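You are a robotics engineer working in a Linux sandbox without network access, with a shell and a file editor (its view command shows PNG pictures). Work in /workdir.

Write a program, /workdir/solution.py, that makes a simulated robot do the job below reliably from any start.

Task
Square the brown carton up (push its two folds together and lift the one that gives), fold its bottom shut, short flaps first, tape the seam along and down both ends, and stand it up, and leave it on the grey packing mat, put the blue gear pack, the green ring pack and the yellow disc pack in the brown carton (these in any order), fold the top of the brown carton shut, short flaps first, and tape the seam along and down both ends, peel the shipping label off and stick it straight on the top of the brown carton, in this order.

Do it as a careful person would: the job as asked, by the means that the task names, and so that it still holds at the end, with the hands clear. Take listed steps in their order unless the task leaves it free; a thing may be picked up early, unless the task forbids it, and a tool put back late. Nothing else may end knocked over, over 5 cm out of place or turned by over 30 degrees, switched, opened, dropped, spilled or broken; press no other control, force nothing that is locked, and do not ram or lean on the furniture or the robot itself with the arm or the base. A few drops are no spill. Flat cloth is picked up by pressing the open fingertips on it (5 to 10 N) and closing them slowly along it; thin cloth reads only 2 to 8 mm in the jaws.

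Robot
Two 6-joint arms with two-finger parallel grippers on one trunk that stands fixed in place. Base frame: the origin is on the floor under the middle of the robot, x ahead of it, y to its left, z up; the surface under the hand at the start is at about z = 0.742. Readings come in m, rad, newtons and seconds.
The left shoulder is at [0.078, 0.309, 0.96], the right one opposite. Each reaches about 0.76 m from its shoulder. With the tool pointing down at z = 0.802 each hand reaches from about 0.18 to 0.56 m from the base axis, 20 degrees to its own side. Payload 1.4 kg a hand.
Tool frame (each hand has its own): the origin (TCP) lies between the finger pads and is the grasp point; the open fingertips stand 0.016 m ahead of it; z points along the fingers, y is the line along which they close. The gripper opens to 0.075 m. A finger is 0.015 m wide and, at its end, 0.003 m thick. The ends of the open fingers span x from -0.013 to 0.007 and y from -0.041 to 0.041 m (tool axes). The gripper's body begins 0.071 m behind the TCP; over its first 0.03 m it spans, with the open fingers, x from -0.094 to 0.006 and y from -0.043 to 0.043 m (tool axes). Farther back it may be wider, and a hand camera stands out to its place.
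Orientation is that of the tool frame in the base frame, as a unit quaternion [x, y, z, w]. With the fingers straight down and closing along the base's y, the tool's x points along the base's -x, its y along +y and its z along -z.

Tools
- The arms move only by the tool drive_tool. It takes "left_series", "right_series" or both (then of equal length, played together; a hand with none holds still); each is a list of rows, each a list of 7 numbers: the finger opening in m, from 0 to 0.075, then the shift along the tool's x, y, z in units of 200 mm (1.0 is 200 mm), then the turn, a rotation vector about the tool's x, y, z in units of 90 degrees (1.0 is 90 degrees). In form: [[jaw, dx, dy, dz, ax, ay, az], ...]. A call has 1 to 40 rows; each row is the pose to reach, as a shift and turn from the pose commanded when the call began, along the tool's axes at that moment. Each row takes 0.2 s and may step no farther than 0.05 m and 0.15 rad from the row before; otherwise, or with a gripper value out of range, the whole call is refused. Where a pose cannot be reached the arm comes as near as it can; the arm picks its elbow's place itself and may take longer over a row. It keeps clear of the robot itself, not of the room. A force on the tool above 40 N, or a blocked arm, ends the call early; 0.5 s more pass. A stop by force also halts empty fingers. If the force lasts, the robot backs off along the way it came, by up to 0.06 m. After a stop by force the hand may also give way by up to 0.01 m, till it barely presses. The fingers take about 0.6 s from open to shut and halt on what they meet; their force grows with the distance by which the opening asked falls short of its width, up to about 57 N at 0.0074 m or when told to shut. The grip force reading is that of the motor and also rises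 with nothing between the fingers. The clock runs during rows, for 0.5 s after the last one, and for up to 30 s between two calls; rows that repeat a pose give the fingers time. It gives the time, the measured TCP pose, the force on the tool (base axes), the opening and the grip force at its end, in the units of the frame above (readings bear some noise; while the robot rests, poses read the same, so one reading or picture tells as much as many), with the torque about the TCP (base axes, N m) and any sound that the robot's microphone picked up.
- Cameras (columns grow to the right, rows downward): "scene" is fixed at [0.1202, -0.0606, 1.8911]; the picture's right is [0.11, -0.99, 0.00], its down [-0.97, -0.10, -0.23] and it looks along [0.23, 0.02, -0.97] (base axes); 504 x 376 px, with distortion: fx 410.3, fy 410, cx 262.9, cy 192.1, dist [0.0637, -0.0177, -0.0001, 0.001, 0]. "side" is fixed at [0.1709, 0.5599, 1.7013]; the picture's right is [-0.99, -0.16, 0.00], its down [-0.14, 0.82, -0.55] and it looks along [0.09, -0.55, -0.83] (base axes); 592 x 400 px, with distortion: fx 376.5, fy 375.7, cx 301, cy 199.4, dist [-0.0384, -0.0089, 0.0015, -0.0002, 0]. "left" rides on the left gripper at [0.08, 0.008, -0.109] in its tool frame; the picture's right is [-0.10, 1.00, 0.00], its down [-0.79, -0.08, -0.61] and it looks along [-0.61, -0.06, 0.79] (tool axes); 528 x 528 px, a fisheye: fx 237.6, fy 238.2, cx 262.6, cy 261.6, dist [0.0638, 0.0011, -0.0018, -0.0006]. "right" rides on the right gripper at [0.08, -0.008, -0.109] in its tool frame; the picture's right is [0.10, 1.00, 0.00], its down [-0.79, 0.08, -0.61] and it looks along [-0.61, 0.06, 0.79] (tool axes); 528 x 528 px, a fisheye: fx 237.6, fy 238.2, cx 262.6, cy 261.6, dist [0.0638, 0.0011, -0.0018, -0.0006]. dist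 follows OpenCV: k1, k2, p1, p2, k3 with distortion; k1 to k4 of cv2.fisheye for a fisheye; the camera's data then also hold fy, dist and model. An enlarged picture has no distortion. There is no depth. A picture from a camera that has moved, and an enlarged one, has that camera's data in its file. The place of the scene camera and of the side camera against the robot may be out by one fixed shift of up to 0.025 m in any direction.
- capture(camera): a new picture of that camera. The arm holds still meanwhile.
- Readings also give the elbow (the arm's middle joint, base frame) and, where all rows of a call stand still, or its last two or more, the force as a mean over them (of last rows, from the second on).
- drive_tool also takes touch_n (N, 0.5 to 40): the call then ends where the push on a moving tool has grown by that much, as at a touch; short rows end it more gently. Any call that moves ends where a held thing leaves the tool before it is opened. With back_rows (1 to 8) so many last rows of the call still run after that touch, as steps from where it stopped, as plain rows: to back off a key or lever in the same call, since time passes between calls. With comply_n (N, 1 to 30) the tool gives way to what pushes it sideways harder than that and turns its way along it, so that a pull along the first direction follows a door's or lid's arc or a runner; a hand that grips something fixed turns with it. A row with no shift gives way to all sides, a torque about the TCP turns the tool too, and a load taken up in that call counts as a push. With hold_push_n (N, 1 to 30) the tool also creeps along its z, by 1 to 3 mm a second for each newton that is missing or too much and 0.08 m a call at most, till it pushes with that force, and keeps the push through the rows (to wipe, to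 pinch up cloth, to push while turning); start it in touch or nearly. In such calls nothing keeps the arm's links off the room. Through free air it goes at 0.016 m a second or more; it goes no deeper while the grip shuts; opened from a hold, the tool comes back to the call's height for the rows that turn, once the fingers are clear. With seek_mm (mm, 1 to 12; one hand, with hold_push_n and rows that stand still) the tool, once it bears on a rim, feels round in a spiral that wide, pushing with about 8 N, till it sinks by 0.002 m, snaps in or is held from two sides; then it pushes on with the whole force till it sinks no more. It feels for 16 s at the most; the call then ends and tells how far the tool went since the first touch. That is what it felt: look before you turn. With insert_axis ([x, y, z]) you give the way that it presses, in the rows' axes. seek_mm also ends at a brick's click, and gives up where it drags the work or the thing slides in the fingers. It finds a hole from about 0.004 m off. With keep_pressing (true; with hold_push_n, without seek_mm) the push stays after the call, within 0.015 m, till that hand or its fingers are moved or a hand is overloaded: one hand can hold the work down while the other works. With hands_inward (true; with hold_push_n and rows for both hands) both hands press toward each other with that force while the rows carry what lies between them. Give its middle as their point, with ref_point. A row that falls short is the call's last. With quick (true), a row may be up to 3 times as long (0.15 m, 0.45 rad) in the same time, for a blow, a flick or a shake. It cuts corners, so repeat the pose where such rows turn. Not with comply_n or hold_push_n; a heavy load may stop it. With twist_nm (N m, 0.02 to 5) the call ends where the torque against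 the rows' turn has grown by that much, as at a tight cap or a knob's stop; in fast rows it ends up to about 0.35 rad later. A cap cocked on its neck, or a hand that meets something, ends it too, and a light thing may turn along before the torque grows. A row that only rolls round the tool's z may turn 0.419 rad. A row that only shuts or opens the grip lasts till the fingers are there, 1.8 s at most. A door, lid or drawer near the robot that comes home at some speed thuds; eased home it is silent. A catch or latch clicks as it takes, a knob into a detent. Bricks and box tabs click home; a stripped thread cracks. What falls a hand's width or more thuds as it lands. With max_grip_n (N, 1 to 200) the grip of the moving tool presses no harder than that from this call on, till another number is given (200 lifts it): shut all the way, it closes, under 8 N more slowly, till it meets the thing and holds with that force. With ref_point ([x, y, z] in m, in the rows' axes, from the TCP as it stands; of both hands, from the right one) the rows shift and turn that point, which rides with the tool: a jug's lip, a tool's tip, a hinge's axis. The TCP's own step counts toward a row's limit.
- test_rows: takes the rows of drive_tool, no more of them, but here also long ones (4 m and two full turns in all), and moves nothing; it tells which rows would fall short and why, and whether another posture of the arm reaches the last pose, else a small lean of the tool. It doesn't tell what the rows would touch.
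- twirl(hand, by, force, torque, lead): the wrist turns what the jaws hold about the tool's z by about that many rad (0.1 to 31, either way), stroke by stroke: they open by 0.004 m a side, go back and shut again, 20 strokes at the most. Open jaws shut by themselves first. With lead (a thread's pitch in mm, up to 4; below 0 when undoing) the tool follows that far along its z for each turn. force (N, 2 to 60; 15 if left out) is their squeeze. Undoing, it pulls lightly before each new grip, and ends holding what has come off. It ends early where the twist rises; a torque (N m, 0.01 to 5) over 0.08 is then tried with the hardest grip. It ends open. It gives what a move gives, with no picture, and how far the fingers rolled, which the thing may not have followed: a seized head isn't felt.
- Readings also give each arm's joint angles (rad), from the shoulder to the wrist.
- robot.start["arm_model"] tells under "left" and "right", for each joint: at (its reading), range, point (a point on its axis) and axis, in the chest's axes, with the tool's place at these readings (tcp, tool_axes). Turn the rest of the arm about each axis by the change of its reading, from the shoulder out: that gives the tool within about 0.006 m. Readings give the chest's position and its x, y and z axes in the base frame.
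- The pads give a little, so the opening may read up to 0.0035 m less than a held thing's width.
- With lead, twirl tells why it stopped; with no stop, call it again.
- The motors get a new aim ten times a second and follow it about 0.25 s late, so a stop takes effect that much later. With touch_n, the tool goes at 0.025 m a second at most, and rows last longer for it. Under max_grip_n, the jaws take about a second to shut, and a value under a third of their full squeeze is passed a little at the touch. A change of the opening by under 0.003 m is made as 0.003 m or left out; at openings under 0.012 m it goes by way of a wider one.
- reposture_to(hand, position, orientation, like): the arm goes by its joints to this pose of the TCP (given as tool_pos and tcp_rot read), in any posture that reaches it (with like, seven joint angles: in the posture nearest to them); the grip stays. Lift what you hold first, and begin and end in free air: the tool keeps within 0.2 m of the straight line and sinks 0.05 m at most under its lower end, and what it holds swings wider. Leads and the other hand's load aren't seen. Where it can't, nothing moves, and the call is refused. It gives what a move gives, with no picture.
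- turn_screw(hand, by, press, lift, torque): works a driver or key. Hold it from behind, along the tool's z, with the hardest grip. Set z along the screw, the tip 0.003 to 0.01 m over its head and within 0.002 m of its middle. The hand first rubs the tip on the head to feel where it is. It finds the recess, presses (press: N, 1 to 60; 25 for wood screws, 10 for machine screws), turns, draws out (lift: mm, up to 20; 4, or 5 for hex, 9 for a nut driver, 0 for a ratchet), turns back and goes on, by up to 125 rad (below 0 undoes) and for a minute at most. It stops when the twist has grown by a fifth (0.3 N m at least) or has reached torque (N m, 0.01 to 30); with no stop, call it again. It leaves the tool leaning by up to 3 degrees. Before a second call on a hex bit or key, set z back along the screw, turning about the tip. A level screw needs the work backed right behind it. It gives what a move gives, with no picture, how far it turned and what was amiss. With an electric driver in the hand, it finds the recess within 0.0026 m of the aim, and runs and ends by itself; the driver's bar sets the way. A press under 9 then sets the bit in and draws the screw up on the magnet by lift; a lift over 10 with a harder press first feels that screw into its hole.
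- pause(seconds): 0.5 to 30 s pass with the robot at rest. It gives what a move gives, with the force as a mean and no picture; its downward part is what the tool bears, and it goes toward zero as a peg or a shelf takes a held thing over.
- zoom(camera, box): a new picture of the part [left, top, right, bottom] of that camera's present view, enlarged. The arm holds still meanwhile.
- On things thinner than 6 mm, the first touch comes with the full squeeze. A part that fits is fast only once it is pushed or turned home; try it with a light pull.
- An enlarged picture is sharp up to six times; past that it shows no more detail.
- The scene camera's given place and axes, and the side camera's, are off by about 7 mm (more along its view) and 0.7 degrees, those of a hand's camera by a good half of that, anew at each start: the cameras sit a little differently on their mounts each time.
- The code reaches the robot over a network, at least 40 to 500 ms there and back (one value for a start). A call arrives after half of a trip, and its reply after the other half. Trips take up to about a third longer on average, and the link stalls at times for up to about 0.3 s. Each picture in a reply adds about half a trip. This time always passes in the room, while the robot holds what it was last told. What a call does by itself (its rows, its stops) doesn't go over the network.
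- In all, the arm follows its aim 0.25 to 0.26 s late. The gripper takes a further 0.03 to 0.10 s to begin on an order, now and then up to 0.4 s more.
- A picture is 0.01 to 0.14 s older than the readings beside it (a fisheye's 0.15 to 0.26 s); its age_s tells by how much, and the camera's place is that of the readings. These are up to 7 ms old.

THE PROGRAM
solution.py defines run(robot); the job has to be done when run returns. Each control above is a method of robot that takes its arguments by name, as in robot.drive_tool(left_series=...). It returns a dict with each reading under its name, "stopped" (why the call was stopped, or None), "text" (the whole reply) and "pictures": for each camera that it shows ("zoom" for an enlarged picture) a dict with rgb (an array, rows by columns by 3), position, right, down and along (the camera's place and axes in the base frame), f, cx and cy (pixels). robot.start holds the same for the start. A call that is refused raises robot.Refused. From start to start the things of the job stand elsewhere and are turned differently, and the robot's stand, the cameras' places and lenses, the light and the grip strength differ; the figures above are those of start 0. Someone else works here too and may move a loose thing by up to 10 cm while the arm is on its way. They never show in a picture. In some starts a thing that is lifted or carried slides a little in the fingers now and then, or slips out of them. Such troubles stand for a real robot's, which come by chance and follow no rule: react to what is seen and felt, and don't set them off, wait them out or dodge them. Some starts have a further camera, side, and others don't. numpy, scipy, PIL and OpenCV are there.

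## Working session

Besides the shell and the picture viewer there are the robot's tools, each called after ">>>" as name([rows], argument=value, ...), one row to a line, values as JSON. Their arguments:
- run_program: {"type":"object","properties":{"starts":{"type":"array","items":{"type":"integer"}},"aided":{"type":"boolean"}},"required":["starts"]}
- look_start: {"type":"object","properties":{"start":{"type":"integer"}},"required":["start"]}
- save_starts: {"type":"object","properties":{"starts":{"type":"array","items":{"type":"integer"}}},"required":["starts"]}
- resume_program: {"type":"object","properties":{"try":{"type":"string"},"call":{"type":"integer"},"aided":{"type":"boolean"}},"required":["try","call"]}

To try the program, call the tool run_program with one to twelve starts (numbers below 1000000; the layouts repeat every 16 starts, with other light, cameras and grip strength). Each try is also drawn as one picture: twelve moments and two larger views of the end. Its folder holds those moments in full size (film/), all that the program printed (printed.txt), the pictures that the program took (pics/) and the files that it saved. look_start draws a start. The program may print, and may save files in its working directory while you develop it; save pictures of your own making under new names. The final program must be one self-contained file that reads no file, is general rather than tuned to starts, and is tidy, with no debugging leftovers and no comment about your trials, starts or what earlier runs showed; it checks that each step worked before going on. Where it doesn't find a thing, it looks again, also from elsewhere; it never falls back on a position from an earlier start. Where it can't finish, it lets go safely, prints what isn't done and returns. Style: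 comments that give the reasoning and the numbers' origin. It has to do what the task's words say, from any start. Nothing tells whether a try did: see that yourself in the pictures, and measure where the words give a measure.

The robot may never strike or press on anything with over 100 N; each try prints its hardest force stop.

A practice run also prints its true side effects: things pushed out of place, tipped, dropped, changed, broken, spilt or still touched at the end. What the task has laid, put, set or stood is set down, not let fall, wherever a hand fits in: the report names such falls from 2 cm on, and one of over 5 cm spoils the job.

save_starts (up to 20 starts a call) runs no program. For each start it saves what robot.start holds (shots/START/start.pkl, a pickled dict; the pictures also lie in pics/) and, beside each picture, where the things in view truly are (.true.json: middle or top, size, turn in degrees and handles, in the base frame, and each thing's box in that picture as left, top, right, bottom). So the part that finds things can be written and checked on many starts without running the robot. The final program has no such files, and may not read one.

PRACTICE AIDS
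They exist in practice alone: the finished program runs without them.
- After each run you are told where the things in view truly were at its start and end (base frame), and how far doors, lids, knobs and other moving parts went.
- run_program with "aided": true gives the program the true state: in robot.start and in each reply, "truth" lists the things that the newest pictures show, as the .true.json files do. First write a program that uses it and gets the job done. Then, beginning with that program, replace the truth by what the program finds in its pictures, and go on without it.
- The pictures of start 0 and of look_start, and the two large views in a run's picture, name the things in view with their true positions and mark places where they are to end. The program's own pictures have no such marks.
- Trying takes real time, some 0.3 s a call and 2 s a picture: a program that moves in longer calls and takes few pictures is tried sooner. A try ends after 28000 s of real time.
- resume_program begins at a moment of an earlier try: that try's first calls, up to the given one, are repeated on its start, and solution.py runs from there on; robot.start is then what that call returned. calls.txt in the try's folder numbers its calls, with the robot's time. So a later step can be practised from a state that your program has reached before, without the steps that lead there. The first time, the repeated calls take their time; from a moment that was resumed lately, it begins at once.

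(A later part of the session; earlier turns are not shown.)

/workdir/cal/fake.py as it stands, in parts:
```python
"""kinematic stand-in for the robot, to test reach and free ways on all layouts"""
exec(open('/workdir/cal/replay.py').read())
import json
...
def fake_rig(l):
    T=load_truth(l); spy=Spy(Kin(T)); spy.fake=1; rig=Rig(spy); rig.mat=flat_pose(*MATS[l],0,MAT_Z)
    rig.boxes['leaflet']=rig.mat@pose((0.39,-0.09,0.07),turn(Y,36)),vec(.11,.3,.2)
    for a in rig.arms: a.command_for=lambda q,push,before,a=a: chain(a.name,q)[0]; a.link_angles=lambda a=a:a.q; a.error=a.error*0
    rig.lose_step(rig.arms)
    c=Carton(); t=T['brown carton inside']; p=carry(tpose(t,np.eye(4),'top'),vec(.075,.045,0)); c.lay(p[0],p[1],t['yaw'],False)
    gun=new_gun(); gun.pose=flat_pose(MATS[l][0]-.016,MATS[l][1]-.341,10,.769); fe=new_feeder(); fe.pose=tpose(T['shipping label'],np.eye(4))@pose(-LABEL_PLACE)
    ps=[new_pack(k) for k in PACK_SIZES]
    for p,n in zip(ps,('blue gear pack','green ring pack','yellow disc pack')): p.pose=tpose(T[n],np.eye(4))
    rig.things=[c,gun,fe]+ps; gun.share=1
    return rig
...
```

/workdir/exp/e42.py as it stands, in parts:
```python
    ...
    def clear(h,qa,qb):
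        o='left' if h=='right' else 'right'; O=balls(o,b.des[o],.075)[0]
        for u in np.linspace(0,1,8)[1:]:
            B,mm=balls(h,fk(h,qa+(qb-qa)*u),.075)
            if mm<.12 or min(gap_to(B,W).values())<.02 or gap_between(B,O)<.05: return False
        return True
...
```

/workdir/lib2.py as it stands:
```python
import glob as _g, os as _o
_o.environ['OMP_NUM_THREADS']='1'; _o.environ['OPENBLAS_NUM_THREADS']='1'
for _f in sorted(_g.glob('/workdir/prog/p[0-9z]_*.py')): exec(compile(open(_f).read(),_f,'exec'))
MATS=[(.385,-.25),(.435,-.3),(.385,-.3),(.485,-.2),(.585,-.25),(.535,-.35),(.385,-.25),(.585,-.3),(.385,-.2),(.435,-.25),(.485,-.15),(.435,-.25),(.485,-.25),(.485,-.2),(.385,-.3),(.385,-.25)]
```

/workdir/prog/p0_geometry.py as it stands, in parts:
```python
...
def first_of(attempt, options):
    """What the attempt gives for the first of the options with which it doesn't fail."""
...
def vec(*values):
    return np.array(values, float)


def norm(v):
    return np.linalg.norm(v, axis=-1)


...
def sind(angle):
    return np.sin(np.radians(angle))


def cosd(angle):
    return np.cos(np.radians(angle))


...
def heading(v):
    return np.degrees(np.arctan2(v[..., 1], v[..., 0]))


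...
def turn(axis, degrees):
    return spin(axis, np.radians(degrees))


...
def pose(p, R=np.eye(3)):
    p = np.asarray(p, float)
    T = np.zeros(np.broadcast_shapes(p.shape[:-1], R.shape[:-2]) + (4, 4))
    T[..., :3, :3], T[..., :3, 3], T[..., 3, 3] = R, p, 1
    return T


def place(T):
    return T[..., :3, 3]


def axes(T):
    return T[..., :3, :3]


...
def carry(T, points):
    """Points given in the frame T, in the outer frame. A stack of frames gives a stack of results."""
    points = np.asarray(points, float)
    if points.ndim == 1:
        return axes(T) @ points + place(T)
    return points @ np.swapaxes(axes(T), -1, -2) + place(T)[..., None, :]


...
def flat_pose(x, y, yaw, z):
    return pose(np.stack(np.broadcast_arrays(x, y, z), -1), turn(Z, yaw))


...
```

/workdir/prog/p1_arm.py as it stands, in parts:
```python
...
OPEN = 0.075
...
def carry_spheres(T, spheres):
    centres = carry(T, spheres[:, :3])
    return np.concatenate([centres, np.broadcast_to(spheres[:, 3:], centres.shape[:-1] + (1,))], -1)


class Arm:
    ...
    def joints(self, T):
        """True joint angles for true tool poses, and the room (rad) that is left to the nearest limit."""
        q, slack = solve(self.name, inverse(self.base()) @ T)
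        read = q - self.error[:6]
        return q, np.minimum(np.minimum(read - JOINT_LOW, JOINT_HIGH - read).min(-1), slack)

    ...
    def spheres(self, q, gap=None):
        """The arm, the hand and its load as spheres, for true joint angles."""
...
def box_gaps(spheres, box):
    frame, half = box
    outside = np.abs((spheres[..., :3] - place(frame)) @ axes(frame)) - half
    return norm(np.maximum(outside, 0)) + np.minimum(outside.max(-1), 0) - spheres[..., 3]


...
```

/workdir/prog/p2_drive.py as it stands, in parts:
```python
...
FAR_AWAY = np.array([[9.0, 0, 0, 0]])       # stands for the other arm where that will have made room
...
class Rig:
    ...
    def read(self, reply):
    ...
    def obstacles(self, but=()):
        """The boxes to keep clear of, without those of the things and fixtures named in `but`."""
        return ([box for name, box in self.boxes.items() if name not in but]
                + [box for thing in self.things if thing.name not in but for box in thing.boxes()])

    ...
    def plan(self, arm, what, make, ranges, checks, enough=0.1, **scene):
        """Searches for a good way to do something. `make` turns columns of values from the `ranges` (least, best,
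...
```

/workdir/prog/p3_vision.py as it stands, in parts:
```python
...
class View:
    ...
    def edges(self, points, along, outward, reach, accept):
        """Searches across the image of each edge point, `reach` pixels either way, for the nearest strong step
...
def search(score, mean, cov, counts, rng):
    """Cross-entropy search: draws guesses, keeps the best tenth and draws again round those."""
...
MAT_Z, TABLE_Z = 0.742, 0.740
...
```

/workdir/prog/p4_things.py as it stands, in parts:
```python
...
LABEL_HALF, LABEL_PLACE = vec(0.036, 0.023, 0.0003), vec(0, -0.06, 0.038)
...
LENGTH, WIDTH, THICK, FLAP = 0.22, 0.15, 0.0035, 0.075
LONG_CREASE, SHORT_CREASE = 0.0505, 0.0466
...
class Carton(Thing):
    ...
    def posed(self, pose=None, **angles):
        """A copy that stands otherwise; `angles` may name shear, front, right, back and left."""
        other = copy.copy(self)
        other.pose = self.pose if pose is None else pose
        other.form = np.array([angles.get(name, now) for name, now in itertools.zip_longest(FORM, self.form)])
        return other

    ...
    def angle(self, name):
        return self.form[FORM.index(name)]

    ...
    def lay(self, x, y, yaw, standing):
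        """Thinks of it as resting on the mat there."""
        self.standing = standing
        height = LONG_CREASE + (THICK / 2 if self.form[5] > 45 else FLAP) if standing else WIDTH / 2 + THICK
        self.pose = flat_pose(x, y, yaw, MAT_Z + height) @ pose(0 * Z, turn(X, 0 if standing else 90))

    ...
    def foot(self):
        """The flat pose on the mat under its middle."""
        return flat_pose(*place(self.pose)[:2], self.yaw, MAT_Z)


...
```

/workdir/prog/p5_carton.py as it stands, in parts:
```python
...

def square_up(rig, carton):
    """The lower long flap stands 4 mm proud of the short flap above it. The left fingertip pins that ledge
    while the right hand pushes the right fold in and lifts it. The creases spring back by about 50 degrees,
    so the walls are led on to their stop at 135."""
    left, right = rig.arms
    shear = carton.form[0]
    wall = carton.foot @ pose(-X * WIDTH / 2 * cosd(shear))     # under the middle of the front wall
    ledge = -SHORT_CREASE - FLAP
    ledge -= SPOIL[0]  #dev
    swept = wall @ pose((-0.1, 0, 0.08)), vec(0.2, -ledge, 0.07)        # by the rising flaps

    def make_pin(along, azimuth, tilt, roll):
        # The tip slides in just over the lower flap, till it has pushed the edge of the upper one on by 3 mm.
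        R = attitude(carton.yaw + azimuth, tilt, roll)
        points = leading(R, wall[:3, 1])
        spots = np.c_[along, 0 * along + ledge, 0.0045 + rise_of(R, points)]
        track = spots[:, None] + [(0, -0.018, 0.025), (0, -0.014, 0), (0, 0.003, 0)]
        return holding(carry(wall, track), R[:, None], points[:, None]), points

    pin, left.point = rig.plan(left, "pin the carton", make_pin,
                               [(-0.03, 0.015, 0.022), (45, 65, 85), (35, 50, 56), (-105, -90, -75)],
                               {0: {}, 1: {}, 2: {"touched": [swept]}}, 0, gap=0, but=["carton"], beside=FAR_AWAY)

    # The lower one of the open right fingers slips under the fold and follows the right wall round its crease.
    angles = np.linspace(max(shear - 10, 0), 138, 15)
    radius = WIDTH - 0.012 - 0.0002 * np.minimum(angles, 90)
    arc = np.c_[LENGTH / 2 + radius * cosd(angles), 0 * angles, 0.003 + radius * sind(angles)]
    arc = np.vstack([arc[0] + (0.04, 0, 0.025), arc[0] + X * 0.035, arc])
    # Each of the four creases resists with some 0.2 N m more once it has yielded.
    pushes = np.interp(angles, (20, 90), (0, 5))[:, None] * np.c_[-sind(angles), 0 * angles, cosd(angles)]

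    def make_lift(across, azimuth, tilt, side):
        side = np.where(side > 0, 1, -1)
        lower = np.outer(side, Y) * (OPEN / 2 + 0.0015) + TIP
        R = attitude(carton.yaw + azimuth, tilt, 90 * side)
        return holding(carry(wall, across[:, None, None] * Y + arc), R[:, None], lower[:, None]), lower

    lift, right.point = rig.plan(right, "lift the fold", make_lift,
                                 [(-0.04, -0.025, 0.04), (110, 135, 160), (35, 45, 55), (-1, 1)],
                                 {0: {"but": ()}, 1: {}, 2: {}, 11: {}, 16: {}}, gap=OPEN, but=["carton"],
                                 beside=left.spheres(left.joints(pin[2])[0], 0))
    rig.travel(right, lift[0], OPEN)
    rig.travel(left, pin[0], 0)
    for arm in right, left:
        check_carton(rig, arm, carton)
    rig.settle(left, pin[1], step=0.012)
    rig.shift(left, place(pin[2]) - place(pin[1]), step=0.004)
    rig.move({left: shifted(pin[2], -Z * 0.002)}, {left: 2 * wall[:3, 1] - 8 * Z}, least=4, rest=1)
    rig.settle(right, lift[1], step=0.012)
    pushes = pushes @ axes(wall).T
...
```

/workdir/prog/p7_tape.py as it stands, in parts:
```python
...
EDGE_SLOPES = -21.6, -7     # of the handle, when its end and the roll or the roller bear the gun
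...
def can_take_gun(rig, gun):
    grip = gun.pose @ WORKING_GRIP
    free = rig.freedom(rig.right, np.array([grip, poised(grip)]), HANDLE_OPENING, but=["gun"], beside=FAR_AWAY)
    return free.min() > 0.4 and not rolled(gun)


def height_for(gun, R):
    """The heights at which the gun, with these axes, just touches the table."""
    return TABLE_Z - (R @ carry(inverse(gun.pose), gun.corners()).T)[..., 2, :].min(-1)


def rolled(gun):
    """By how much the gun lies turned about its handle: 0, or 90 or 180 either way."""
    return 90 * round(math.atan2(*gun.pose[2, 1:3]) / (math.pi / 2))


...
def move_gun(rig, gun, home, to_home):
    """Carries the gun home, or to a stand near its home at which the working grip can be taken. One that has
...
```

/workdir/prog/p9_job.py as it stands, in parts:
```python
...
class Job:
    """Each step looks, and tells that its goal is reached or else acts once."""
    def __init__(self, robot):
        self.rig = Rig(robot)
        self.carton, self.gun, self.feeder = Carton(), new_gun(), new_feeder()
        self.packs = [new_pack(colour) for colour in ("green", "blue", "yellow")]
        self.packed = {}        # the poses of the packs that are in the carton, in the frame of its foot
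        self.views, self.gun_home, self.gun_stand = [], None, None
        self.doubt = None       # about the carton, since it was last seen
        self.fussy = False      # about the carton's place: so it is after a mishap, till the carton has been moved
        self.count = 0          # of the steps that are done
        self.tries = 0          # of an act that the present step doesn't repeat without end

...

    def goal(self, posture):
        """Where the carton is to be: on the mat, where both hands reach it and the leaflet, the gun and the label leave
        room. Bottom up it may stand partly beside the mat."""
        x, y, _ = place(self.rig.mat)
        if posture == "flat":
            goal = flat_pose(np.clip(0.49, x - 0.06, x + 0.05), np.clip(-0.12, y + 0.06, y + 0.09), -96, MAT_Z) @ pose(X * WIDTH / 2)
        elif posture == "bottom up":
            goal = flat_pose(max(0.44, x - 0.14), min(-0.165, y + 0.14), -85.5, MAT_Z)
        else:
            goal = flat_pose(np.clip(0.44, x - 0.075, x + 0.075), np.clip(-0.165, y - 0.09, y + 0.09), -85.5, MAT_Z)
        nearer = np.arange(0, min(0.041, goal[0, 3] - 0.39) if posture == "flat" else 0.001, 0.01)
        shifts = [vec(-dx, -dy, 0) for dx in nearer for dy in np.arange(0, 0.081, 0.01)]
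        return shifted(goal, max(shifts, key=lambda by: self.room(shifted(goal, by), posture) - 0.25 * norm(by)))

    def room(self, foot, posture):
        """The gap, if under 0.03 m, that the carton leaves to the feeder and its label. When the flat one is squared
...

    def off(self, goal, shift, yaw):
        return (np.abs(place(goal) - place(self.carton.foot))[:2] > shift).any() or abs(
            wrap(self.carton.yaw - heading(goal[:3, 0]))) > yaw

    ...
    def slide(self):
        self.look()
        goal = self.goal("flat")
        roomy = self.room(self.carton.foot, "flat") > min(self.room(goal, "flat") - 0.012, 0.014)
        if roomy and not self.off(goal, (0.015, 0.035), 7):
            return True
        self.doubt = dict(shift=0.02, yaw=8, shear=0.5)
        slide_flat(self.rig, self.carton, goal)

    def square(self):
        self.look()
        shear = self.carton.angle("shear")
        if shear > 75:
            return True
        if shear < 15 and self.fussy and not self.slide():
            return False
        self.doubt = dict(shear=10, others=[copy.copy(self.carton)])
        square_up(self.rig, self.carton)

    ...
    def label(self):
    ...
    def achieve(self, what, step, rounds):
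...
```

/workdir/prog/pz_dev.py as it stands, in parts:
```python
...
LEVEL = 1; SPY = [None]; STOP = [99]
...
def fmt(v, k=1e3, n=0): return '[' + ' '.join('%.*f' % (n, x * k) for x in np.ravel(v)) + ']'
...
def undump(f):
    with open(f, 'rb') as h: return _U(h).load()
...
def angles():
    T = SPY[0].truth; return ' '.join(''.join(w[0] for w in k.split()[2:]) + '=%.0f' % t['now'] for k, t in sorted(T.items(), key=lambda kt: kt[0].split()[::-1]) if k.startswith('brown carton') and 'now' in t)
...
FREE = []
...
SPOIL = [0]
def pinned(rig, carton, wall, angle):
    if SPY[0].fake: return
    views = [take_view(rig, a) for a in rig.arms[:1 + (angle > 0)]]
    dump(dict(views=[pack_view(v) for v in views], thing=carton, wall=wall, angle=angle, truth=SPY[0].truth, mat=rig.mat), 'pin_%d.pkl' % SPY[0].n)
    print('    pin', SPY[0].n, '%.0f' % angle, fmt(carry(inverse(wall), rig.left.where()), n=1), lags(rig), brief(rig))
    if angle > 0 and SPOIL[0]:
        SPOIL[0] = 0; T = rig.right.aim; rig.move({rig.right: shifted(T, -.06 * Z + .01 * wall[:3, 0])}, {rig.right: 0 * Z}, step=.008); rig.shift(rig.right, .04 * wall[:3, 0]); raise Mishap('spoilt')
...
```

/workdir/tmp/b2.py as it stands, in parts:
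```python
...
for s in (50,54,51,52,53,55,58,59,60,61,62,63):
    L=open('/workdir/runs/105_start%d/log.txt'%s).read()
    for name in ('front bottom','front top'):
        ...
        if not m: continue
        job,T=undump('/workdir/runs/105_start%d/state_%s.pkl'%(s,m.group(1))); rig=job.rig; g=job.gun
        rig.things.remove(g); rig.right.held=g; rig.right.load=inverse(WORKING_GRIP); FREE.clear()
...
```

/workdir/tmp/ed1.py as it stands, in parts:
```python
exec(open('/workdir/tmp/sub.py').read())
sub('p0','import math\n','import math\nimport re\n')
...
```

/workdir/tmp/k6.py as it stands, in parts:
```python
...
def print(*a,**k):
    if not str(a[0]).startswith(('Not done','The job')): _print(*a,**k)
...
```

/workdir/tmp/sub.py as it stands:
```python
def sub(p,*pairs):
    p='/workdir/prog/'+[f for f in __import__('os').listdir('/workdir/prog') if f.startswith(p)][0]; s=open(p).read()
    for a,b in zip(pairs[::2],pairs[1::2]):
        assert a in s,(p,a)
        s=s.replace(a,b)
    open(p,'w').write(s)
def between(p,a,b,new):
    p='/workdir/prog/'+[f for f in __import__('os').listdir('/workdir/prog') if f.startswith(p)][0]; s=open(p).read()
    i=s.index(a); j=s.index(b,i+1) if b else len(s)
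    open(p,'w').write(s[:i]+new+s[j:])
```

```bash
cd /workdir; cat > tmp/s11.py <<'EOF'
exec(open('/workdir/cal/fake.py').read()); LEVEL=0
class Stop(Exception): pass
for l in map(int,sys.argv[1:]):
    rig=fake_rig(l); job=Job(rig.robot); job.rig=rig; job.carton,job.gun,job.feeder=rig.things[:3]; c=job.carton; x,y=MATS[l]
    job.packs=rig.things[3:]; job.achieve('room',job.make_room,6)
    def stop(*a,**k): raise Stop
    rig.travel=stop; x0,y0=np.clip(0.49, x - 0.06, x + 0.05), np.clip(-0.12, y + 0.06, y + 0.09)
    print(l,MATS[l],'base %.3f %.3f'%(x0,y0),'label',fmt(carry(job.feeder.pose,LABEL_PLACE)[:2]),'%.0f'%heading(job.feeder.pose[:3,0]))
    for dx,dy,yaw in ((0,0,-96),(0,.015,-96),(0,.03,-96),(.015,.015,-96),(0,0,-88),(0,.015,-88),(.015,.03,-88),(0,.02,-80),(-.02,.04,-96)):
        g=flat_pose(x0-dx,y0-dy,yaw,MAT_Z)@pose(X*WIDTH/2); c.lay(*place(g)[:2],yaw,False); FREE.clear()
        try: square_up(rig,c)
        except (Stop,Mishap): pass
        print('  (%d,%d,%d) %.0f'%(dx*1e3,dy*1e3,yaw,job.room(g,'flat')*1e3),fmt([f for f,n in FREE],1,1),end='')
    print()
EOF
(python3 tmp/s11.py 0 1 2 5 6 > tmp/o1.txt 2>&1 & python3 tmp/s11.py 8 9 14 15 10 > tmp/o2.txt 2>&1; wait); cat tmp/o1.txt tmp/o2.txt; sed -n 140,175p prog/p5_carton.py
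```

```text
0 (0.385, -0.25) base 0.435 -0.160 label [505 128] -121
  (0,0,-96) 5 [0.5 0.7]  (0,15,-96) 16 [0.5 0.5]  (0,30,-96) 26 [0.5 0.4]  (15,15,-96) 19 [0.2 0.7]  (0,0,-88) 2 [0.5 1.0]  (0,15,-88) 11 [0.5 0.6]  (15,30,-88) 27 [0.2 -0.2]  (0,20,-80) 16 [0.4 0.8]  (-20,40,-96) 30 [0.7 -0.5]
1 (0.435, -0.3) base 0.485 -0.210 label [531 10] -90
  (0,0,-96) -13 [1.0 1.0]  (0,15,-96) -2 [0.9 1.0]  (0,30,-96) 8 [0.9 0.8]  (15,15,-96) -1 [0.8 1.0]  (0,0,-88) -18 [0.9 0.9]  (0,15,-88) -8 [0.9 0.4]  (15,30,-88) 2 [0.7 -0.3]  (0,20,-80) -14 [0.8 0.4]  (-20,40,-96) 14 [1.0 -0.3]
2 (0.385, -0.3) base 0.435 -0.210 label [552 -6] -116
  (0,0,-96) -23 [0.5 0.7]  (0,15,-96) -15 [0.5 0.5]  (0,30,-96) -7 [0.4 0.4]  (15,15,-96) -12 [0.2 0.7]  (0,0,-88) -26 [0.3 1.0]  (0,15,-88) -18 [0.3 0.5]  (15,30,-88) -7 [0.1 -0.3]  (0,20,-80) -6 [0.2 0.7]  (-20,40,-96) -7 [0.6 -0.5]
5 (0.535, -0.35) base 0.490 -0.260 label [631 -40] -90
  (0,0,-96) -2 [1.0 1.0]  (0,15,-96) 5 [1.0 1.0]  (0,30,-96) 15 [1.0 1.0]  (15,15,-96) 14 [0.9 1.0]  (0,0,-88) -1 [0.9 1.0]  (0,15,-88) 8 [0.9 1.0]  (15,30,-88) 25 [0.6 1.0]  (0,20,-80) 26 [0.5 0.1]  (-20,40,-96) 21 [1.0 1.0]
6 (0.385, -0.25) base 0.435 -0.160 label [550 64] -101
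  (0,0,-96) -7 [0.5 0.7]  (0,15,-96) 3 [0.5 0.5]  (0,30,-96) 13 [0.5 0.4]  (15,15,-96) 5 [0.2 0.7]  (0,0,-88) -14 [0.5 1.0]  (0,15,-88) -5 [0.5 0.7]  (15,30,-88) 6 [0.2 -0.2]  (0,20,-80) 7 [0.4 0.8]  (-20,40,-96) 17 [0.6 -0.7]
8 (0.385, -0.2) base 0.435 -0.120 label [481 110] -90
  (0,0,-96) -6 [0.5 0.5]  (0,15,-96) 5 [0.5 0.4]  (0,30,-96) 15 [0.5 0.4]  (15,15,-96) 6 [0.2 0.7]  (0,0,-88) -12 [0.5 1.0]  (0,15,-88) -1 [0.5 0.7]  (15,30,-88) 9 [0.3 -0.7]  (0,20,-80) -7 [0.5 0.8]  (-20,40,-96) 21 [0.6 -0.7]
9 (0.435, -0.25) base 0.485 -0.160 label [531 60] -90
  (0,0,-96) -13 [1.0 1.0]  (0,15,-96) -2 [0.9 1.0]  (0,30,-96) 8 [0.9 0.7]  (15,15,-96) -1 [0.8 1.0]  (0,0,-88) -18 [0.9 1.0]  (0,15,-88) -8 [1.0 0.5]  (15,30,-88) 2 [0.8 -0.3]  (0,20,-80) -14 [0.9 0.5]  (-20,40,-96) 14 [1.0 -0.7]
14 (0.385, -0.3) base 0.435 -0.210 label [527 -27] -61
  (0,0,-96) -23 [0.5 0.7]  (0,15,-96) -17 [0.5 0.5]  (0,30,-96) -6 [0.4 0.4]  (15,15,-96) -12 [0.2 0.7]  (0,0,-88) -31 [0.4 1.0]  (0,15,-88) -21 [0.3 0.5]  (15,30,-88) -11 [-0.0]  (0,20,-80) -16 [0.2 0.6]  (-20,40,-96) -0 [0.6 -0.3]
15 (0.385, -0.25) base 0.435 -0.160 label [585 -22] -65
  (0,0,-96) -19 [0.5 0.7]  (0,15,-96) -15 [0.5 0.5]  (0,30,-96) -11 [0.5 0.4]  (15,15,-96) -6 [0.2 0.7]  (0,0,-88) -5 [0.5 1.0]  (0,15,-88) -5 [0.5 0.7]  (15,30,-88) 11 [0.2 -0.2]  (0,20,-80) 19 [0.4 0.8]  (-20,40,-96) -19 [0.6 -0.7]
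10 (0.485, -0.15) base 0.490 -0.090 label [655 84] -103
  (0,0,-96) -7 [1.0 1.0]  (0,15,-96) -6 [1.0 0.9]  (0,30,-96) 2 [1.0 0.5]  (15,15,-96) 7 [0.9 1.0]  (0,0,-88) 14 [1.0 0.4]  (0,15,-88) 15 [1.0 0.0]  (15,30,-88) 30 [0.9 0.0]  (0,20,-80) 30 [1.0 -0.2]  (-20,40,-96) -9 [1.0 0.5]
    for arm in right, left:
        check_carton(rig, arm, carton)
    rig.settle(left, pin[1], step=0.012)
    rig.shift(left, place(pin[2]) - place(pin[1]), step=0.004)
    rig.move({left: shifted(pin[2], -Z * 0.002)}, {left: 2 * wall[:3, 1] - 8 * Z}, least=4, rest=1)
    rig.settle(right, lift[1], step=0.012)
    pushes = pushes @ axes(wall).T
    pinned(rig, carton, wall, 0)  #dev
    rig.move({right: lift[2:6]}, {right: pushes[:4]}, step=0.005, rest=1)
    pinned(rig, carton, wall, angles[3])  #dev
    rig.move({right: lift[6:]}, {right: pushes[4:]}, step=0.008, rest=6)
    watch(rig, right, left)  #dev
    back = [k for k in range(13, -1, -1) if angles[k] > 65]
    rig.move({right: lift[2:][back]}, {right: 0 * Z}, step=0.012)
    rig.move({left: [pin[2], pin[0]], right: [right.aim, shifted(right.aim, wall[:3, 0] * 0.03)]},
             {left: np.zeros((2, 3))}, least=2)
    carton.pose = shifted(carton.pose, wall[:3, 0] * WIDTH / 2 * (cosd(84) - cosd(shear)))
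    carton.form = carton.posed(shear=84).form


def stand_up(rig, carton, goal):
    """The right hand pinches the upper long flap, carries the lying carton to the goal and swings it up onto its
    far end. The wrist can't make the whole quarter turn, so the hand begins ahead of the flap. In the air the
    carton's weight bends that flap by some 11 degrees; it lands on its front edge and is tipped upright on that."""
    arm = rig.right
    edge = vec(0, -WIDTH / 2 - THICK, -LONG_CREASE - (THICK / 2 if carton.form[5] > 45 else FLAP))
    angles, lifts = vec(0, 15, 35, 55, 70, 70, 80, 90), vec(0, 0.02, 0.035, 0.035, 0.03, 0, 0, 0)
    edges = blend(carton.foot @ pose(-Y * edge[2]), goal @ pose(Y * edge[1]), vec(0, 0.05, 0.4, 0.8, 1, 1, 1, 1)[:, None])
    poses = edges @ pose(np.outer(lifts, Z), turn(X, 90 - angles)) @ pose(-edge)
    crease = vec(WIDTH / 2 * cosd(carton.form[0]), WIDTH / 2 + THICK / 2, LONG_CREASE)
    level = carton.pose @ pose(crease, turn(X, carton.form[3]))

    def make(along, height, swing, ahead, behind, side):
        grips = pose(np.c_[along, 0 * along, height], turn(Y, swing) @ turn(Z, (side > 0) * 180) @ DOWN)
        leads = (np.outer(ahead, (1, 0.8, 0.4, 0, 0, 0, 0, 0)) - np.outer(behind, (0, 0, 0, 0, 0, 0, 0.4, 1))
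                 + (0, 3, 8, 12, 11, 8, 3, 0))
```

View /workdir/runs/105_start63/film.png

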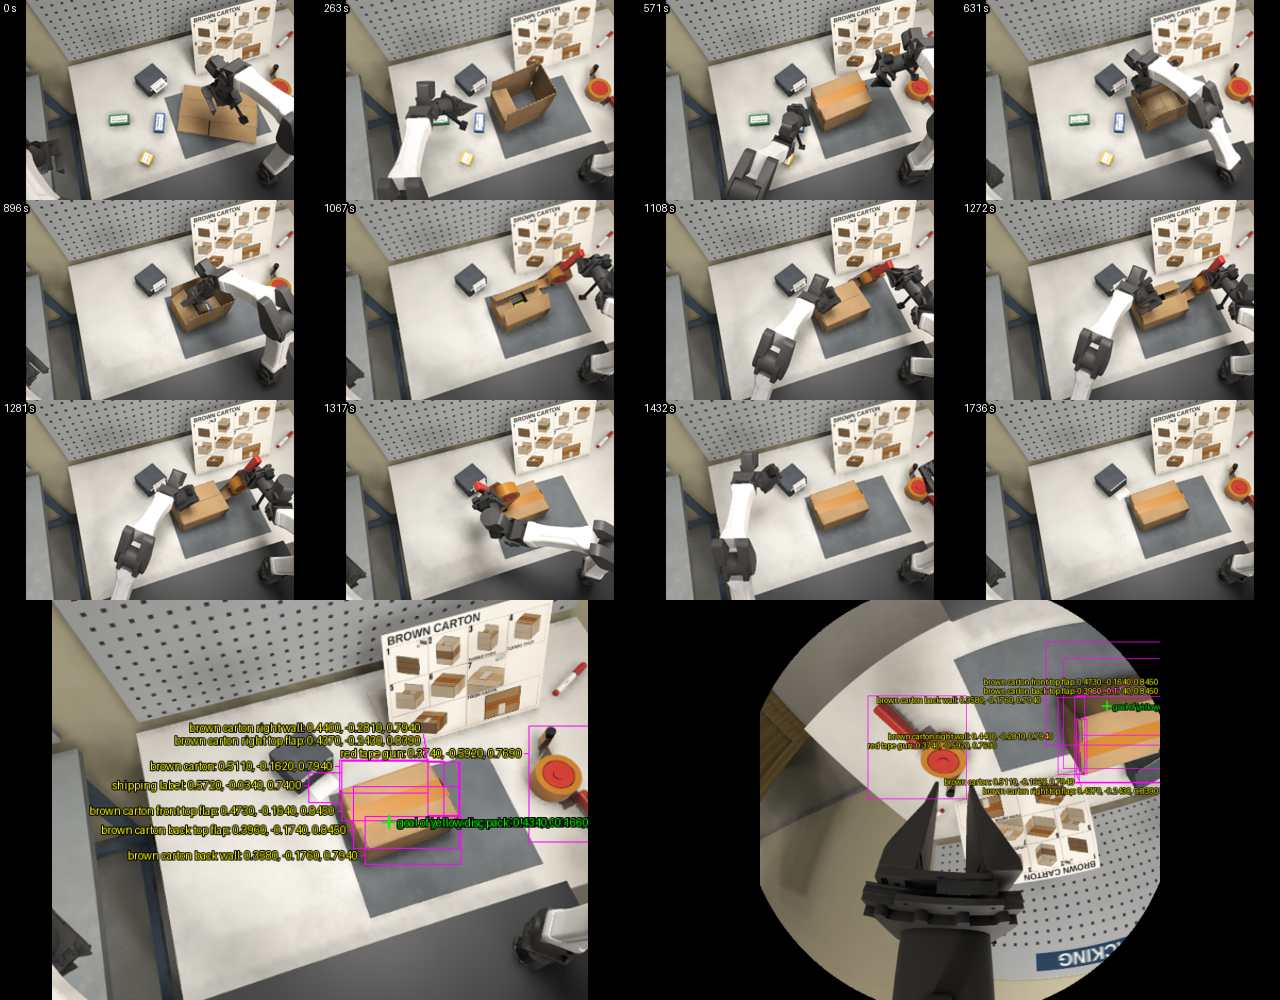

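```bash
cd /workdir; cat > tmp/s12.py <<'EOF'
exec(open('/workdir/cal/replay.py').read())
class S: fake=1; n=0
SPY[0]=S; LEVEL=0
import re
for s in (50,51,52,53,54,55,58,59,60,61,62,63):
    L=open('/workdir/runs/105_start%d/log.txt'%s).read(); m=re.search(r'== slide the flat carton into reach at call (\d+)',L)
    job,T=undump('/workdir/runs/105_start%d/state_%s.pkl'%(s,m.group(1))); x,y,_=place(job.rig.mat); c=job.carton
    w=place(c.foot@pose(-X*WIDTH/2)); seg=L[L.index('== make room'):m.start()]
    lab=[fmt(undump('/workdir/runs/105_start%d/state_%s.pkl'%(s,k))[1]['shipping label'].get('middle') or [0]) for k in re.findall(r'== (?:make room|stand it on its top) at call (\d+)',L)]
    print(s,s%16,'miss',fmt(w[:2]-(np.clip(0.49, x - 0.06, x + 0.05), np.clip(-0.12, y + 0.06, y + 0.09))),'%.1f'%(c.yaw+96),'room %.0f'%(job.room(c.foot,'flat')*1e3),'looks',seg.count('saw'),*lab)
EOF
python3 tmp/s12.py
```

```text
50 2 miss [1 -2] -0.6 room -14 looks 1 [0] [0]
51 3 miss [-2 6] 2.3 room 30 looks 1 [0] [0]
52 4 miss [13 -4] -2.5 room 30 looks 2 [0] [0]
53 5 miss [-2 5] 0.1 room 3 looks 1 [0] [0]
54 6 miss [2 4] -0.3 room -6 looks 3 [0] [0]
55 7 miss [-4 -5] 1.7 room 30 looks 1 [0] [0]
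58 10 miss [1 -2] -0.0 room -2 looks 1 [0] [0]
59 11 miss [-18 -2] 4.1 room -10 looks 1 [0] [0]
60 12 miss [-1 -6] 0.2 room 1 looks 1 [0] [0]
61 13 miss [5 -4] -1.4 room 30 looks 1 [0] [0]
62 14 miss [-4 -5] 0.8 room -22 looks 1 [0] [0]
63 15 miss [2 -3] -1.5 room -11 looks 1 [0] [0]
```

```bash
cd /workdir; cat > tmp/ed2.py <<'EOF'
exec(open('/workdir/tmp/sub.py').read())
sub('p5','''def square_up(rig, carton):
    """The lower long flap stands 4 mm proud of the short flap above it. The left fingertip pins that ledge
    while the right hand pushes the right fold in and lifts it. The creases spring back by about 50 degrees,
    so the walls are led on to their stop at 135."""
''','''def plan_squaring(rig, carton, enough=0):
    """The lower long flap stands 4 mm proud of the short flap above it. The left fingertip pins that ledge
    while the right hand pushes the right fold in and lifts it. The creases spring back by about 50 degrees,
    so the walls are led on to their stop at 135. Gives each hand's way and the point of it that touches."""
''',
'''    pin, left.point = rig.plan(left, "pin the carton", make_pin,
                               [(-0.03, 0.015, 0.022), (45, 65, 85), (35, 50, 56), (-105, -90, -75)],
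                               {0: {}, 1: {}, 2: {"touched": [swept]}}, 0, gap=0, but=["carton"], beside=FAR_AWAY)
''','''    pin = rig.plan(left, "pin the carton", make_pin, [(-0.03, 0.015, 0.022), (45, 65, 85), (35, 50, 56), (-105, -90, -75)],
                   {0: {}, 1: {}, 2: {"touched": [swept]}}, enough, gap=0, but=["carton"], beside=FAR_AWAY)
''',
'''    arc = np.vstack([arc[0] + (0.04, 0, 0.025), arc[0] + X * 0.035, arc])
    # Each of the four creases resists with some 0.2 N m more once it has yielded.
    pushes = np.interp(angles, (20, 90), (0, 5))[:, None] * np.c_[-sind(angles), 0 * angles, cosd(angles)]
''','''    arc = np.vstack([arc[0] + (0.03, 0, 0.025), arc[0] + X * 0.027, arc])
''',
'''    lift, right.point = rig.plan(right, "lift the fold", make_lift,
                                 [(-0.04, -0.025, 0.04), (110, 135, 160), (35, 45, 55), (-1, 1)],
                                 {0: {"but": ()}, 1: {}, 2: {}, 11: {}, 16: {}}, gap=OPEN, but=["carton"],
                                 beside=left.spheres(left.joints(pin[2])[0], 0))
''','''    lift = rig.plan(right, "lift the fold", make_lift, [(-0.04, -0.025, 0.04), (110, 135, 160), (35, 45, 55), (-1, 1)],
                    {0: {"but": ()}, 1: {}, 2: {}, 11: {}, 16: {}}, enough, gap=OPEN, but=["carton"],
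                    beside=left.spheres(left.joints(pin[0][2])[0], 0))
    return pin, lift, wall, angles


def square_up(rig, carton):
    (left, right), shear = rig.arms, carton.angle("shear")
    (pin, left.point), (lift, right.point), wall, angles = plan_squaring(rig, carton)
    # Each of the four creases resists with some 0.2 N m more once it has yielded.
    pushes = np.interp(angles, (20, 90), (0, 5))[:, None] * np.c_[-sind(angles), 0 * angles, cosd(angles)] @ axes(wall).T
''','''    pushes = pushes @ axes(wall).T
''','','''    ledge -= SPOIL[0]  #dev
''','','''    pinned(rig, carton, wall, 0)  #dev
''','','''    pinned(rig, carton, wall, angles[3])  #dev
''','')
between('p9','    def goal(self','    def off(','''    def room(self, space):
        """The gap, if under 0.025 m, between a box and the feeder with its label."""
        part, local = self.feeder.edges[:2]
        points = carry(self.feeder.pose, place(self.feeder.local[part]) + local)
        return min(box_gaps(np.c_[points, 0 * part], space).min(), 0.025)

    def goal(self, posture):
        """Where the carton is to stand: on the mat, where both hands reach it and the leaflet, the gun and the label leave
        room. Bottom up it may stand partly beside the mat."""
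        x, y, _ = place(self.rig.mat)
        if posture == "bottom up":
            x, y = max(0.44, x - 0.14), min(-0.165, y + 0.14)
        else:
            x, y = np.clip(0.44, x - 0.075, x + 0.075), np.clip(-0.165, y - 0.09, y + 0.09)
        return max(flat_pose(x, y - np.arange(8) * 0.01, -85.5, MAT_Z), key=lambda foot: 0.25 * foot[1, 3] + self.room(
            (foot, vec(LENGTH / 2 + THICK, WIDTH / 2 + THICK, 0.18))))

    def squaring_room(self, foot):
        """When the flat carton is squared up, its left wall leans out by 45 degrees."""
        wall = foot @ pose(-X * (WIDTH + LENGTH) / 2, turn(Y, -45))
        return self.room((wall @ pose((0.05, 0, WIDTH / 2)), vec(0.05, LONG_CREASE + FLAP, WIDTH / 2)))

    def choose_flat_goal(self):
        """The pose for squaring up that leaves the label most room, of those at which both hands have enough."""
        x, y, _ = place(self.rig.mat)
        x, y = np.clip(0.49, x - 0.06, x + 0.05), np.clip(-0.12, y + 0.06, y + 0.09)
        changes = np.array(list(itertools.product((0, -0.012, 0.015), -0.012 * np.arange(6), (0, 7, 14))))
        feet = flat_pose(*(changes + (x, y, -96)).T, MAT_Z) @ pose(X * WIDTH / 2)
        merits = [self.squaring_room(foot) - 0.15 * norm(change * (1, 1, 0.003)) for foot, change in zip(feet, changes)]

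        def tried(foot):
            carton = self.carton.posed(shear=2)
            carton.lay(*place(foot)[:2], heading(foot[:3, 0]), False)
            plan_squaring(self.rig, carton, 0.35)
            return foot

        return first_of(tried, [*feet[np.argsort(merits)[::-1]], feet[0]])

''')
sub('p9','''        goal = self.goal("flat")
        roomy = self.room(self.carton.foot, "flat") > min(self.room(goal, "flat") - 0.012, 0.014)
        if roomy and not self.off(goal, (0.015, 0.035), 7):
            return True
        self.doubt = dict(shift=0.02, yaw=8, shear=0.5)
''','''        goal = self.flat_goal = self.choose_flat_goal() if self.flat_goal is None else self.flat_goal
        roomy = self.squaring_room(self.carton.foot) > min(self.squaring_room(goal) - 0.01, 0.008)
        if self.tries == 2 or roomy and not self.off(goal, *((0.008, 3) if self.fussy else ((0.015, 0.02), 6))):
            self.tries = 0
            return True
        self.tries += not self.off(goal, (0.015, 0.02), 6)      # a slide comes out within some 6 mm
        self.doubt, self.fussy = dict(shift=0.02, yaw=8, shear=0.5), False
''','''        self.views, self.gun_home, self.gun_stand = [], None, None''','''        self.views, self.flat_goal, self.gun_home, self.gun_stand = [], None, None, None''',
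'''        if shear < 15 and self.fussy and not self.slide():
            return False
''','''        if shear < 15 and not self.slide():
            return False
''')
EOF
python3 tmp/ed2.py; cat > tmp/s10.py <<'EOF'
exec(open('/workdir/cal/fake.py').read()); LEVEL=0
for l in map(int,sys.argv[1:]):
    rig=fake_rig(l); job=Job(rig.robot); job.rig=rig; job.carton,job.gun,job.feeder=rig.things[:3]; o=[]; job.packs=rig.things[3:]; job.achieve('room',job.make_room,6); t0=time.time(); FREE.clear()
    g=job.choose_flat_goal(); o.append(fmt(place(g@pose(-X*WIDTH/2))[:2])+'%.0f room %.0f'%(heading(g[:3,0]),job.squaring_room(g)*1e3)); n=len(FREE); o.append(fmt([f for f,_ in FREE[-2:]],1,2))
    for p in ('bottom up','upright'): o.append(fmt(place(job.goal(p))[:2]))
    print(l,MATS[l],*o,n,'%.1fs'%(time.time()-t0))
EOF
(python3 tmp/s10.py 0 1 2 3 4 5 6 7 > tmp/o1.txt 2>&1 & python3 tmp/s10.py 8 9 10 11 12 13 14 15 > tmp/o2.txt 2>&1; wait); cat tmp/o1.txt tmp/o2.txt
```

```text
0 (0.385, -0.25) [435 -184]-96 room 22 [0.49 0.46] [440 -165] [440 -165] 10 8.5s
1 (0.435, -0.3) [473 -258]-96 room 22 [0.79 0.80] [440 -175] [440 -210] 14 7.7s
2 (0.385, -0.3) [435 -246]-96 room -4 [0.43 0.52] [440 -165] [440 -210] 22 12.1s
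3 (0.485, -0.2) [490 -120]-89 room 25 [1.00 1.00] [440 -165] [440 -165] 2 0.7s
4 (0.585, -0.25) [525 -172]-96 room 25 [1.00 1.00] [445 -165] [510 -165] 2 0.1s
5 (0.535, -0.35) [478 -296]-89 room 25 [0.70 1.00] [440 -210] [460 -260] 2 0.2s
6 (0.385, -0.25) [435 -196]-96 room 17 [0.47 0.39] [440 -165] [440 -165] 20 17.1s
7 (0.585, -0.3) [525 -210]-96 room 25 [1.00 1.00] [445 -165] [510 -210] 2 0.1s
8 (0.385, -0.2) [450 -156]-89 room 15 [0.68 0.51] [440 -165] [440 -165] 35 30.0s
9 (0.435, -0.25) [473 -208]-96 room 22 [0.82 0.92] [440 -165] [440 -165] 14 8.7s
10 (0.485, -0.15) [478 -90]-89 room 24 [0.96 1.00] [440 -165] [440 -165] 2 0.8s
11 (0.435, -0.25) [473 -208]-96 room 22 [0.81 0.82] [440 -165] [440 -165] 14 8.1s
12 (0.485, -0.25) [478 -160]-89 room 25 [0.85 0.95] [440 -165] [440 -165] 2 0.5s
13 (0.485, -0.2) [490 -120]-96 room 25 [1.00 1.00] [440 -165] [440 -165] 2 0.2s
14 (0.385, -0.3) [435 -258]-96 room 7 [0.36 0.45] [440 -205] [440 -210] 8 5.3s
15 (0.385, -0.25) [435 -196]-82 room 15 [0.37 0.72] [440 -165] [440 -165] 11 5.7s
```

```bash
cd /workdir; cat > tmp/ed3.py <<'EOF'
exec(open('/workdir/tmp/sub.py').read())
sub('p9','key=lambda foot: 0.25 * foot[1, 3]','key=lambda foot: 0.15 * foot[1, 3]',
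'''        self.doubt, self.fussy = dict(shift=0.02, yaw=8, shear=0.5), False
''','''        self.doubt = dict(shift=0.02, yaw=8, shear=0.5)
''','if shear < 15 and not self.slide():','if shear < 15 and self.fussy and not self.slide():')
EOF
python3 tmp/ed3.py; (python3 tmp/k6.py 1 2 4 0 1 2 3 4 5 6 7 > tmp/o1.txt 2>&1 &  python3 tmp/k6.py 1 2 4 8 9 10 11 12 13 14 15 > tmp/o2.txt 2>&1; wait); cat tmp/o1.txt tmp/o2.txt | grep -v "^   " | sed 's/3:\[.*\(.\{12\}\)\] 4/3:[..\1] 4/' | cut -c1-160
cat > tmp/k9.py <<'EOF'
# righting the gun on the fake: k9.py seed n
exec(open('/workdir/cal/fake.py').read()); LEVEL=int(sys.argv[3]) if sys.argv[3:] else 0
rng=np.random.default_rng(int(sys.argv[1]))
_sd=set_down
def set_down(rig,arm,goal,opening,above=0,tips=False):
    g=arm.held; _sd(rig,arm,goal,opening,above,tips)
    if tips:
        a=np.degrees(np.arctan2(*goal[2,1:3])); k=0 if abs(a)<65 else 2 if a<0 else 3; o.append('(roll %.0f pitch %.0f)'%(a,np.degrees(np.arcsin(goal[2,0])))); put(g,*place(goal)[:2],heading(goal[:3,0]),k)
RS=turn(Y,(0,0,*EDGE_SLOPES))@turn(X,(0,180,-90,90))
def put(g,x,y,yaw,k): R=turn(Z,yaw)@RS[k]; g.pose=pose((x,y,height_for(g,R)),R); g.share=1
for n in range(int(sys.argv[2])):
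    l=rng.integers(16); rig=fake_rig(l); job=Job(rig.robot); job.rig=rig; job.carton,job.gun,job.feeder,b,g,y=rig.things; home=job.gun.pose; c=job.carton; gun=job.gun
    c.form[:5]=87,41,102,41,102; G=job.goal('bottom up'); c.lay(*place(G)[:2],-85.5,True); k=n%4
    while True:
        put(gun,rng.uniform(.33,.62),rng.uniform(-.72,-.33),rng.uniform(-180,180),k)
        if min(box_gaps(carry_spheres(gun.pose,gun.spheres),b).min() for b in rig.obstacles(['gun','table']))>.005 and gun.pose[0,3]>MATS[l][0]-.2: break
    o=[fmt(place(gun.pose)[:2])+'%.0f r%d'%(heading(gun.pose[:3,0]),rolled(gun))]; t0=time.time()
    try:
        for k in range(7):
            if can_take_gun(rig,gun): o.append('ok'); break
            move_gun(rig,gun,home,False); o.append(fmt(place(gun.pose)[:2])+'%.0f f%.1f'%(heading(gun.pose[:3,0]),FREE[-1][0]))
    except Mishap as e: o.append(str(e))
    print(l,*o,'%.0fs'%(time.time()-t0),flush=True)
EOF
(python3 tmp/k9.py 1 12 > tmp/o1.txt 2>&1 & python3 tmp/k9.py 2 12 > tmp/o2.txt 2>&1; wait); cat tmp/o1.txt tmp/o2.txt | cut -c1-220
```

```text
0 [440 -165 867] 1:[1.00] 3:[..46 1.00 1.00] 4:[0.50 0.49] 5:[0.80] 13s
1 [440 -185 867] 1:[] 3:[..85 1.00 1.00] 4:[0.78 0.80] 5:[0.54] 10s
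2 [440 -205 867] 1:[1.00] 3:[..45 1.00 1.00] 4:[0.32 0.45] 5:[0.49] 17s
3 [440 -165 867] 1:[] 3:[..03 1.00 1.00] 4:[0.98 0.99] 5:[0.87] 3s
4 [445 -165 867] 1:[1.00] 3:[..05 0.62 1.00] 4:[1.00 1.00] 5:[0.99] 2s
5 [440 -210 867] 1:[-3.65 0.95] 3:[..00 0.64 1.00] 4:[0.68 0.99] 5:[0.66] 2s
6 [440 -165 867] 1:[] 3:[..39 1.00 1.00] 4:[0.46 0.34] 5:[0.62] 21s
7 [445 -165 867] 1:[1.00] 3:[..12 1.00 0.58] 4:[1.00 1.00] 5:[0.53] 2s
8 [436 -231 820] 1:[] 3:[0.46 0.14 0.29 0.51 -0.04 0.47 -0.38 0.31 0.53 -0.72 0.49 -0.72 0.31 0.49 -0.72 0.57 -0.72 0.31 0.67 -0.72 0.31 0.45 0.34 0.54 -0.29 0.
9 [440 -165 867] 1:[] 3:[..67 0.88 1.00] 4:[0.79 0.82] 5:[0.55] 10s
10 [440 -165 867] 1:[] 3:[..57 1.00 0.50] 4:[0.88 1.00] 5:[1.00] 3s
11 [440 -165 867] 1:[1.00] 3:[..63 0.91 1.00] 4:[0.80 0.81] 5:[0.76] 11s
12 [440 -165 867] 1:[1.00] 3:[..95 1.00 0.51] 4:[0.92 1.00] 5:[0.76] 3s
13 [440 -165 867] 1:[] 3:[..45 1.00 1.00] 4:[1.00 1.00] 5:[0.97] 2s
14 [440 -215 867] 1:[] 3:[..36 1.00 0.96] 4:[0.35 0.47] 5:[0.48] 10s
15 [415 -270 820] 1:[] 8s
7 [606 -664]162 r0 the right hand has no room to move the gun 5s
8 [420 -555]118 r180 (roll 96 pitch -9) [361 -680]75 f1.0 (roll 46 pitch 1) [375 -680]58 f1.0 [355 -542]52 f0.9 ok 1s
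4 [489 -709]91 r-90 (roll -29 pitch -6) [520 -515]-143 f0.5 [439 -561]46 f1.0 ok 2s
6 [486 -591]104 r90 (roll 30 pitch -7) [446 -600]104 f0.4 [357 -579]45 f1.0 ok 1s
1 [462 -668]-35 r0 [377 -616]49 f1.0 ok 0s
4 [389 -618]90 r180 (roll 95 pitch -10) [508 -628]98 f1.0 (roll 35 pitch 1) [474 -656]32 f0.7 [437 -559]43 f1.0 ok 3s
0 [540 -509]-80 r-90 (roll -29 pitch -6) [405 -671]-110 f1.0 ok 0s
4 [508 -362]-166 r90 (roll 38 pitch 1) [477 -581]46 f0.2 [463 -567]50 f0.3 ok 1s
11 [463 -696]51 r0 [369 -585]48 f1.0 ok 1s
8 [548 -662]115 r180 (roll -102 pitch 13) [356 -665]-180 f0.7 (roll -36 pitch 0) [407 -613]-180 f0.8 [325 -544]67 f1.0 ok 2s
1 [558 -645]109 r-90 (roll -30 pitch 1) [415 -534]-180 f0.2 [384 -616]48 f1.0 ok 1s
10 [385 -688]128 r90 (roll 35 pitch -13) [468 -558]45 f0.3 ok 2s
13 [417 -402]-147 r0 [367 -544]52 f0.4 ok 1s
4 [504 -436]-112 r180 (roll 99 pitch -12) [501 -680]77 f1.0 (roll 39 pitch -3) [459 -680]74 f0.7 [427 -568]50 f1.0 ok 4s
14 [410 -464]22 r-90 (roll -32 pitch -2) [438 -602]-71 f1.0 [352 -618]49 f1.0 ok 0s
0 [374 -551]61 r90 (roll 43 pitch 0) [329 -585]66 f0.9 ok 0s
15 [444 -647]-55 r0 [349 -571]50 f1.0 ok 0s
6 [422 -360]-10 r180 (roll 100 pitch -11) [393 -677]-26 f0.6 (roll 30 pitch -11) [480 -667]-45 f1.0 [349 -571]50 f1.0 ok 1s
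9 [361 -679]-107 r-90 (roll -30 pitch 0) [493 -555]-72 f1.0 [370 -571]50 f1.0 ok 1s
11 [474 -450]-58 r90 (roll 39 pitch 0) [413 -520]-2 f0.5 [370 -571]50 f1.0 ok 1s
12 [393 -681]-166 r0 [358 -557]37 f1.0 ok 0s
8 [534 -542]143 r180 (roll -99 pitch 4) [441 -680]162 f0.6 (roll -31 pitch 0) [454 -657]136 f0.4 [333 -516]42 f0.9 ok 2s
5 [552 -561]-109 r-90 (roll -28 pitch -3) [432 -654]-95 f1.0 [379 -660]32 f1.0 ok 1s
13 [380 -649]37 r90 (roll 30 pitch -1) [354 -566]-51 f0.9 [370 -521]50 f1.0 ok 1s
```

```bash
cd /workdir; grep "^8 " tmp/o2.txt | head -0; python3 tmp/k6.py 1 2 4 8 15 2>&1 | grep -v "^  saw\|check\|err\|lag\|fits\|pin the carton 0.[12]\|lift the fold" | tail -22 | rev | cut -c1-170 | rev
```

```text
bash: rev: command not found
bash: rev: command not found
```

```bash
cd /workdir; python3 tmp/k6.py 1 2 4 8 15 > tmp/o1.txt 2>&1; grep -v "^  saw\|check\|err\|lag\|fits\|pin the carton\|lift the fold" tmp/o1.txt | python3 -c "
import sys
for l in sys.stdin.read().splitlines()[-24:]: print(l[:40],'...',l[-110:] if len(l)>150 else l[40:])"; grep -c "" tmp/o1.txt; grep -n "pin the carton\|lift the fold" tmp/o1.txt | head -0
```

```text
15 [415 -270 820] 1:[] 8s ... 
45
```

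```bash
cd /workdir; cat > tmp/s13.py <<'EOF'
exec(open('/workdir/cal/fake.py').read()); LEVEL=0
for l in map(int,sys.argv[1:]):
    rig=fake_rig(l); job=Job(rig.robot); job.rig=rig; job.carton,job.gun,job.feeder=rig.things[:3]; job.packs=rig.things[3:]; job.achieve('room',job.make_room,6); c=job.carton
    for k in range(5):
        try: r=job.slide()
        except Mishap as e: r=e
        print(l,fmt(place(c.foot)[:2]),'%.0f'%c.yaw,fmt(place(job.flat_goal)[:2]),'%.0f'%heading(job.flat_goal[:3,0]),r)
        if r is True: break
    LEVEL=1
    try: plan_squaring(rig,c); print(FREE[-2:])
    except Mishap as e: print(e)
    LEVEL=0
EOF
python3 tmp/s13.py 8 15 | cut -c1-200
```

```text
8 [436 -231] -89 [451 -231] -89 None
8 [436 -231] -89 [451 -231] -89 True
   plan r lift the fold -0.01 [40 160 35 -1] 1:gun1#51=-0
the right hand has no room to lift the fold
15 [415 -270] -82 [445 -270] -82 None
15 [415 -270] -82 [445 -270] -82 None
15 [415 -270] -82 [445 -270] -82 None
15 [415 -270] -82 [445 -270] -82 None
15 [415 -270] -82 [445 -270] -82 None
   plan l pin the carton -0.10 [17 69 44 -89] 0:reach 1:reach 2:reach
the left hand has no room to pin the carton
```

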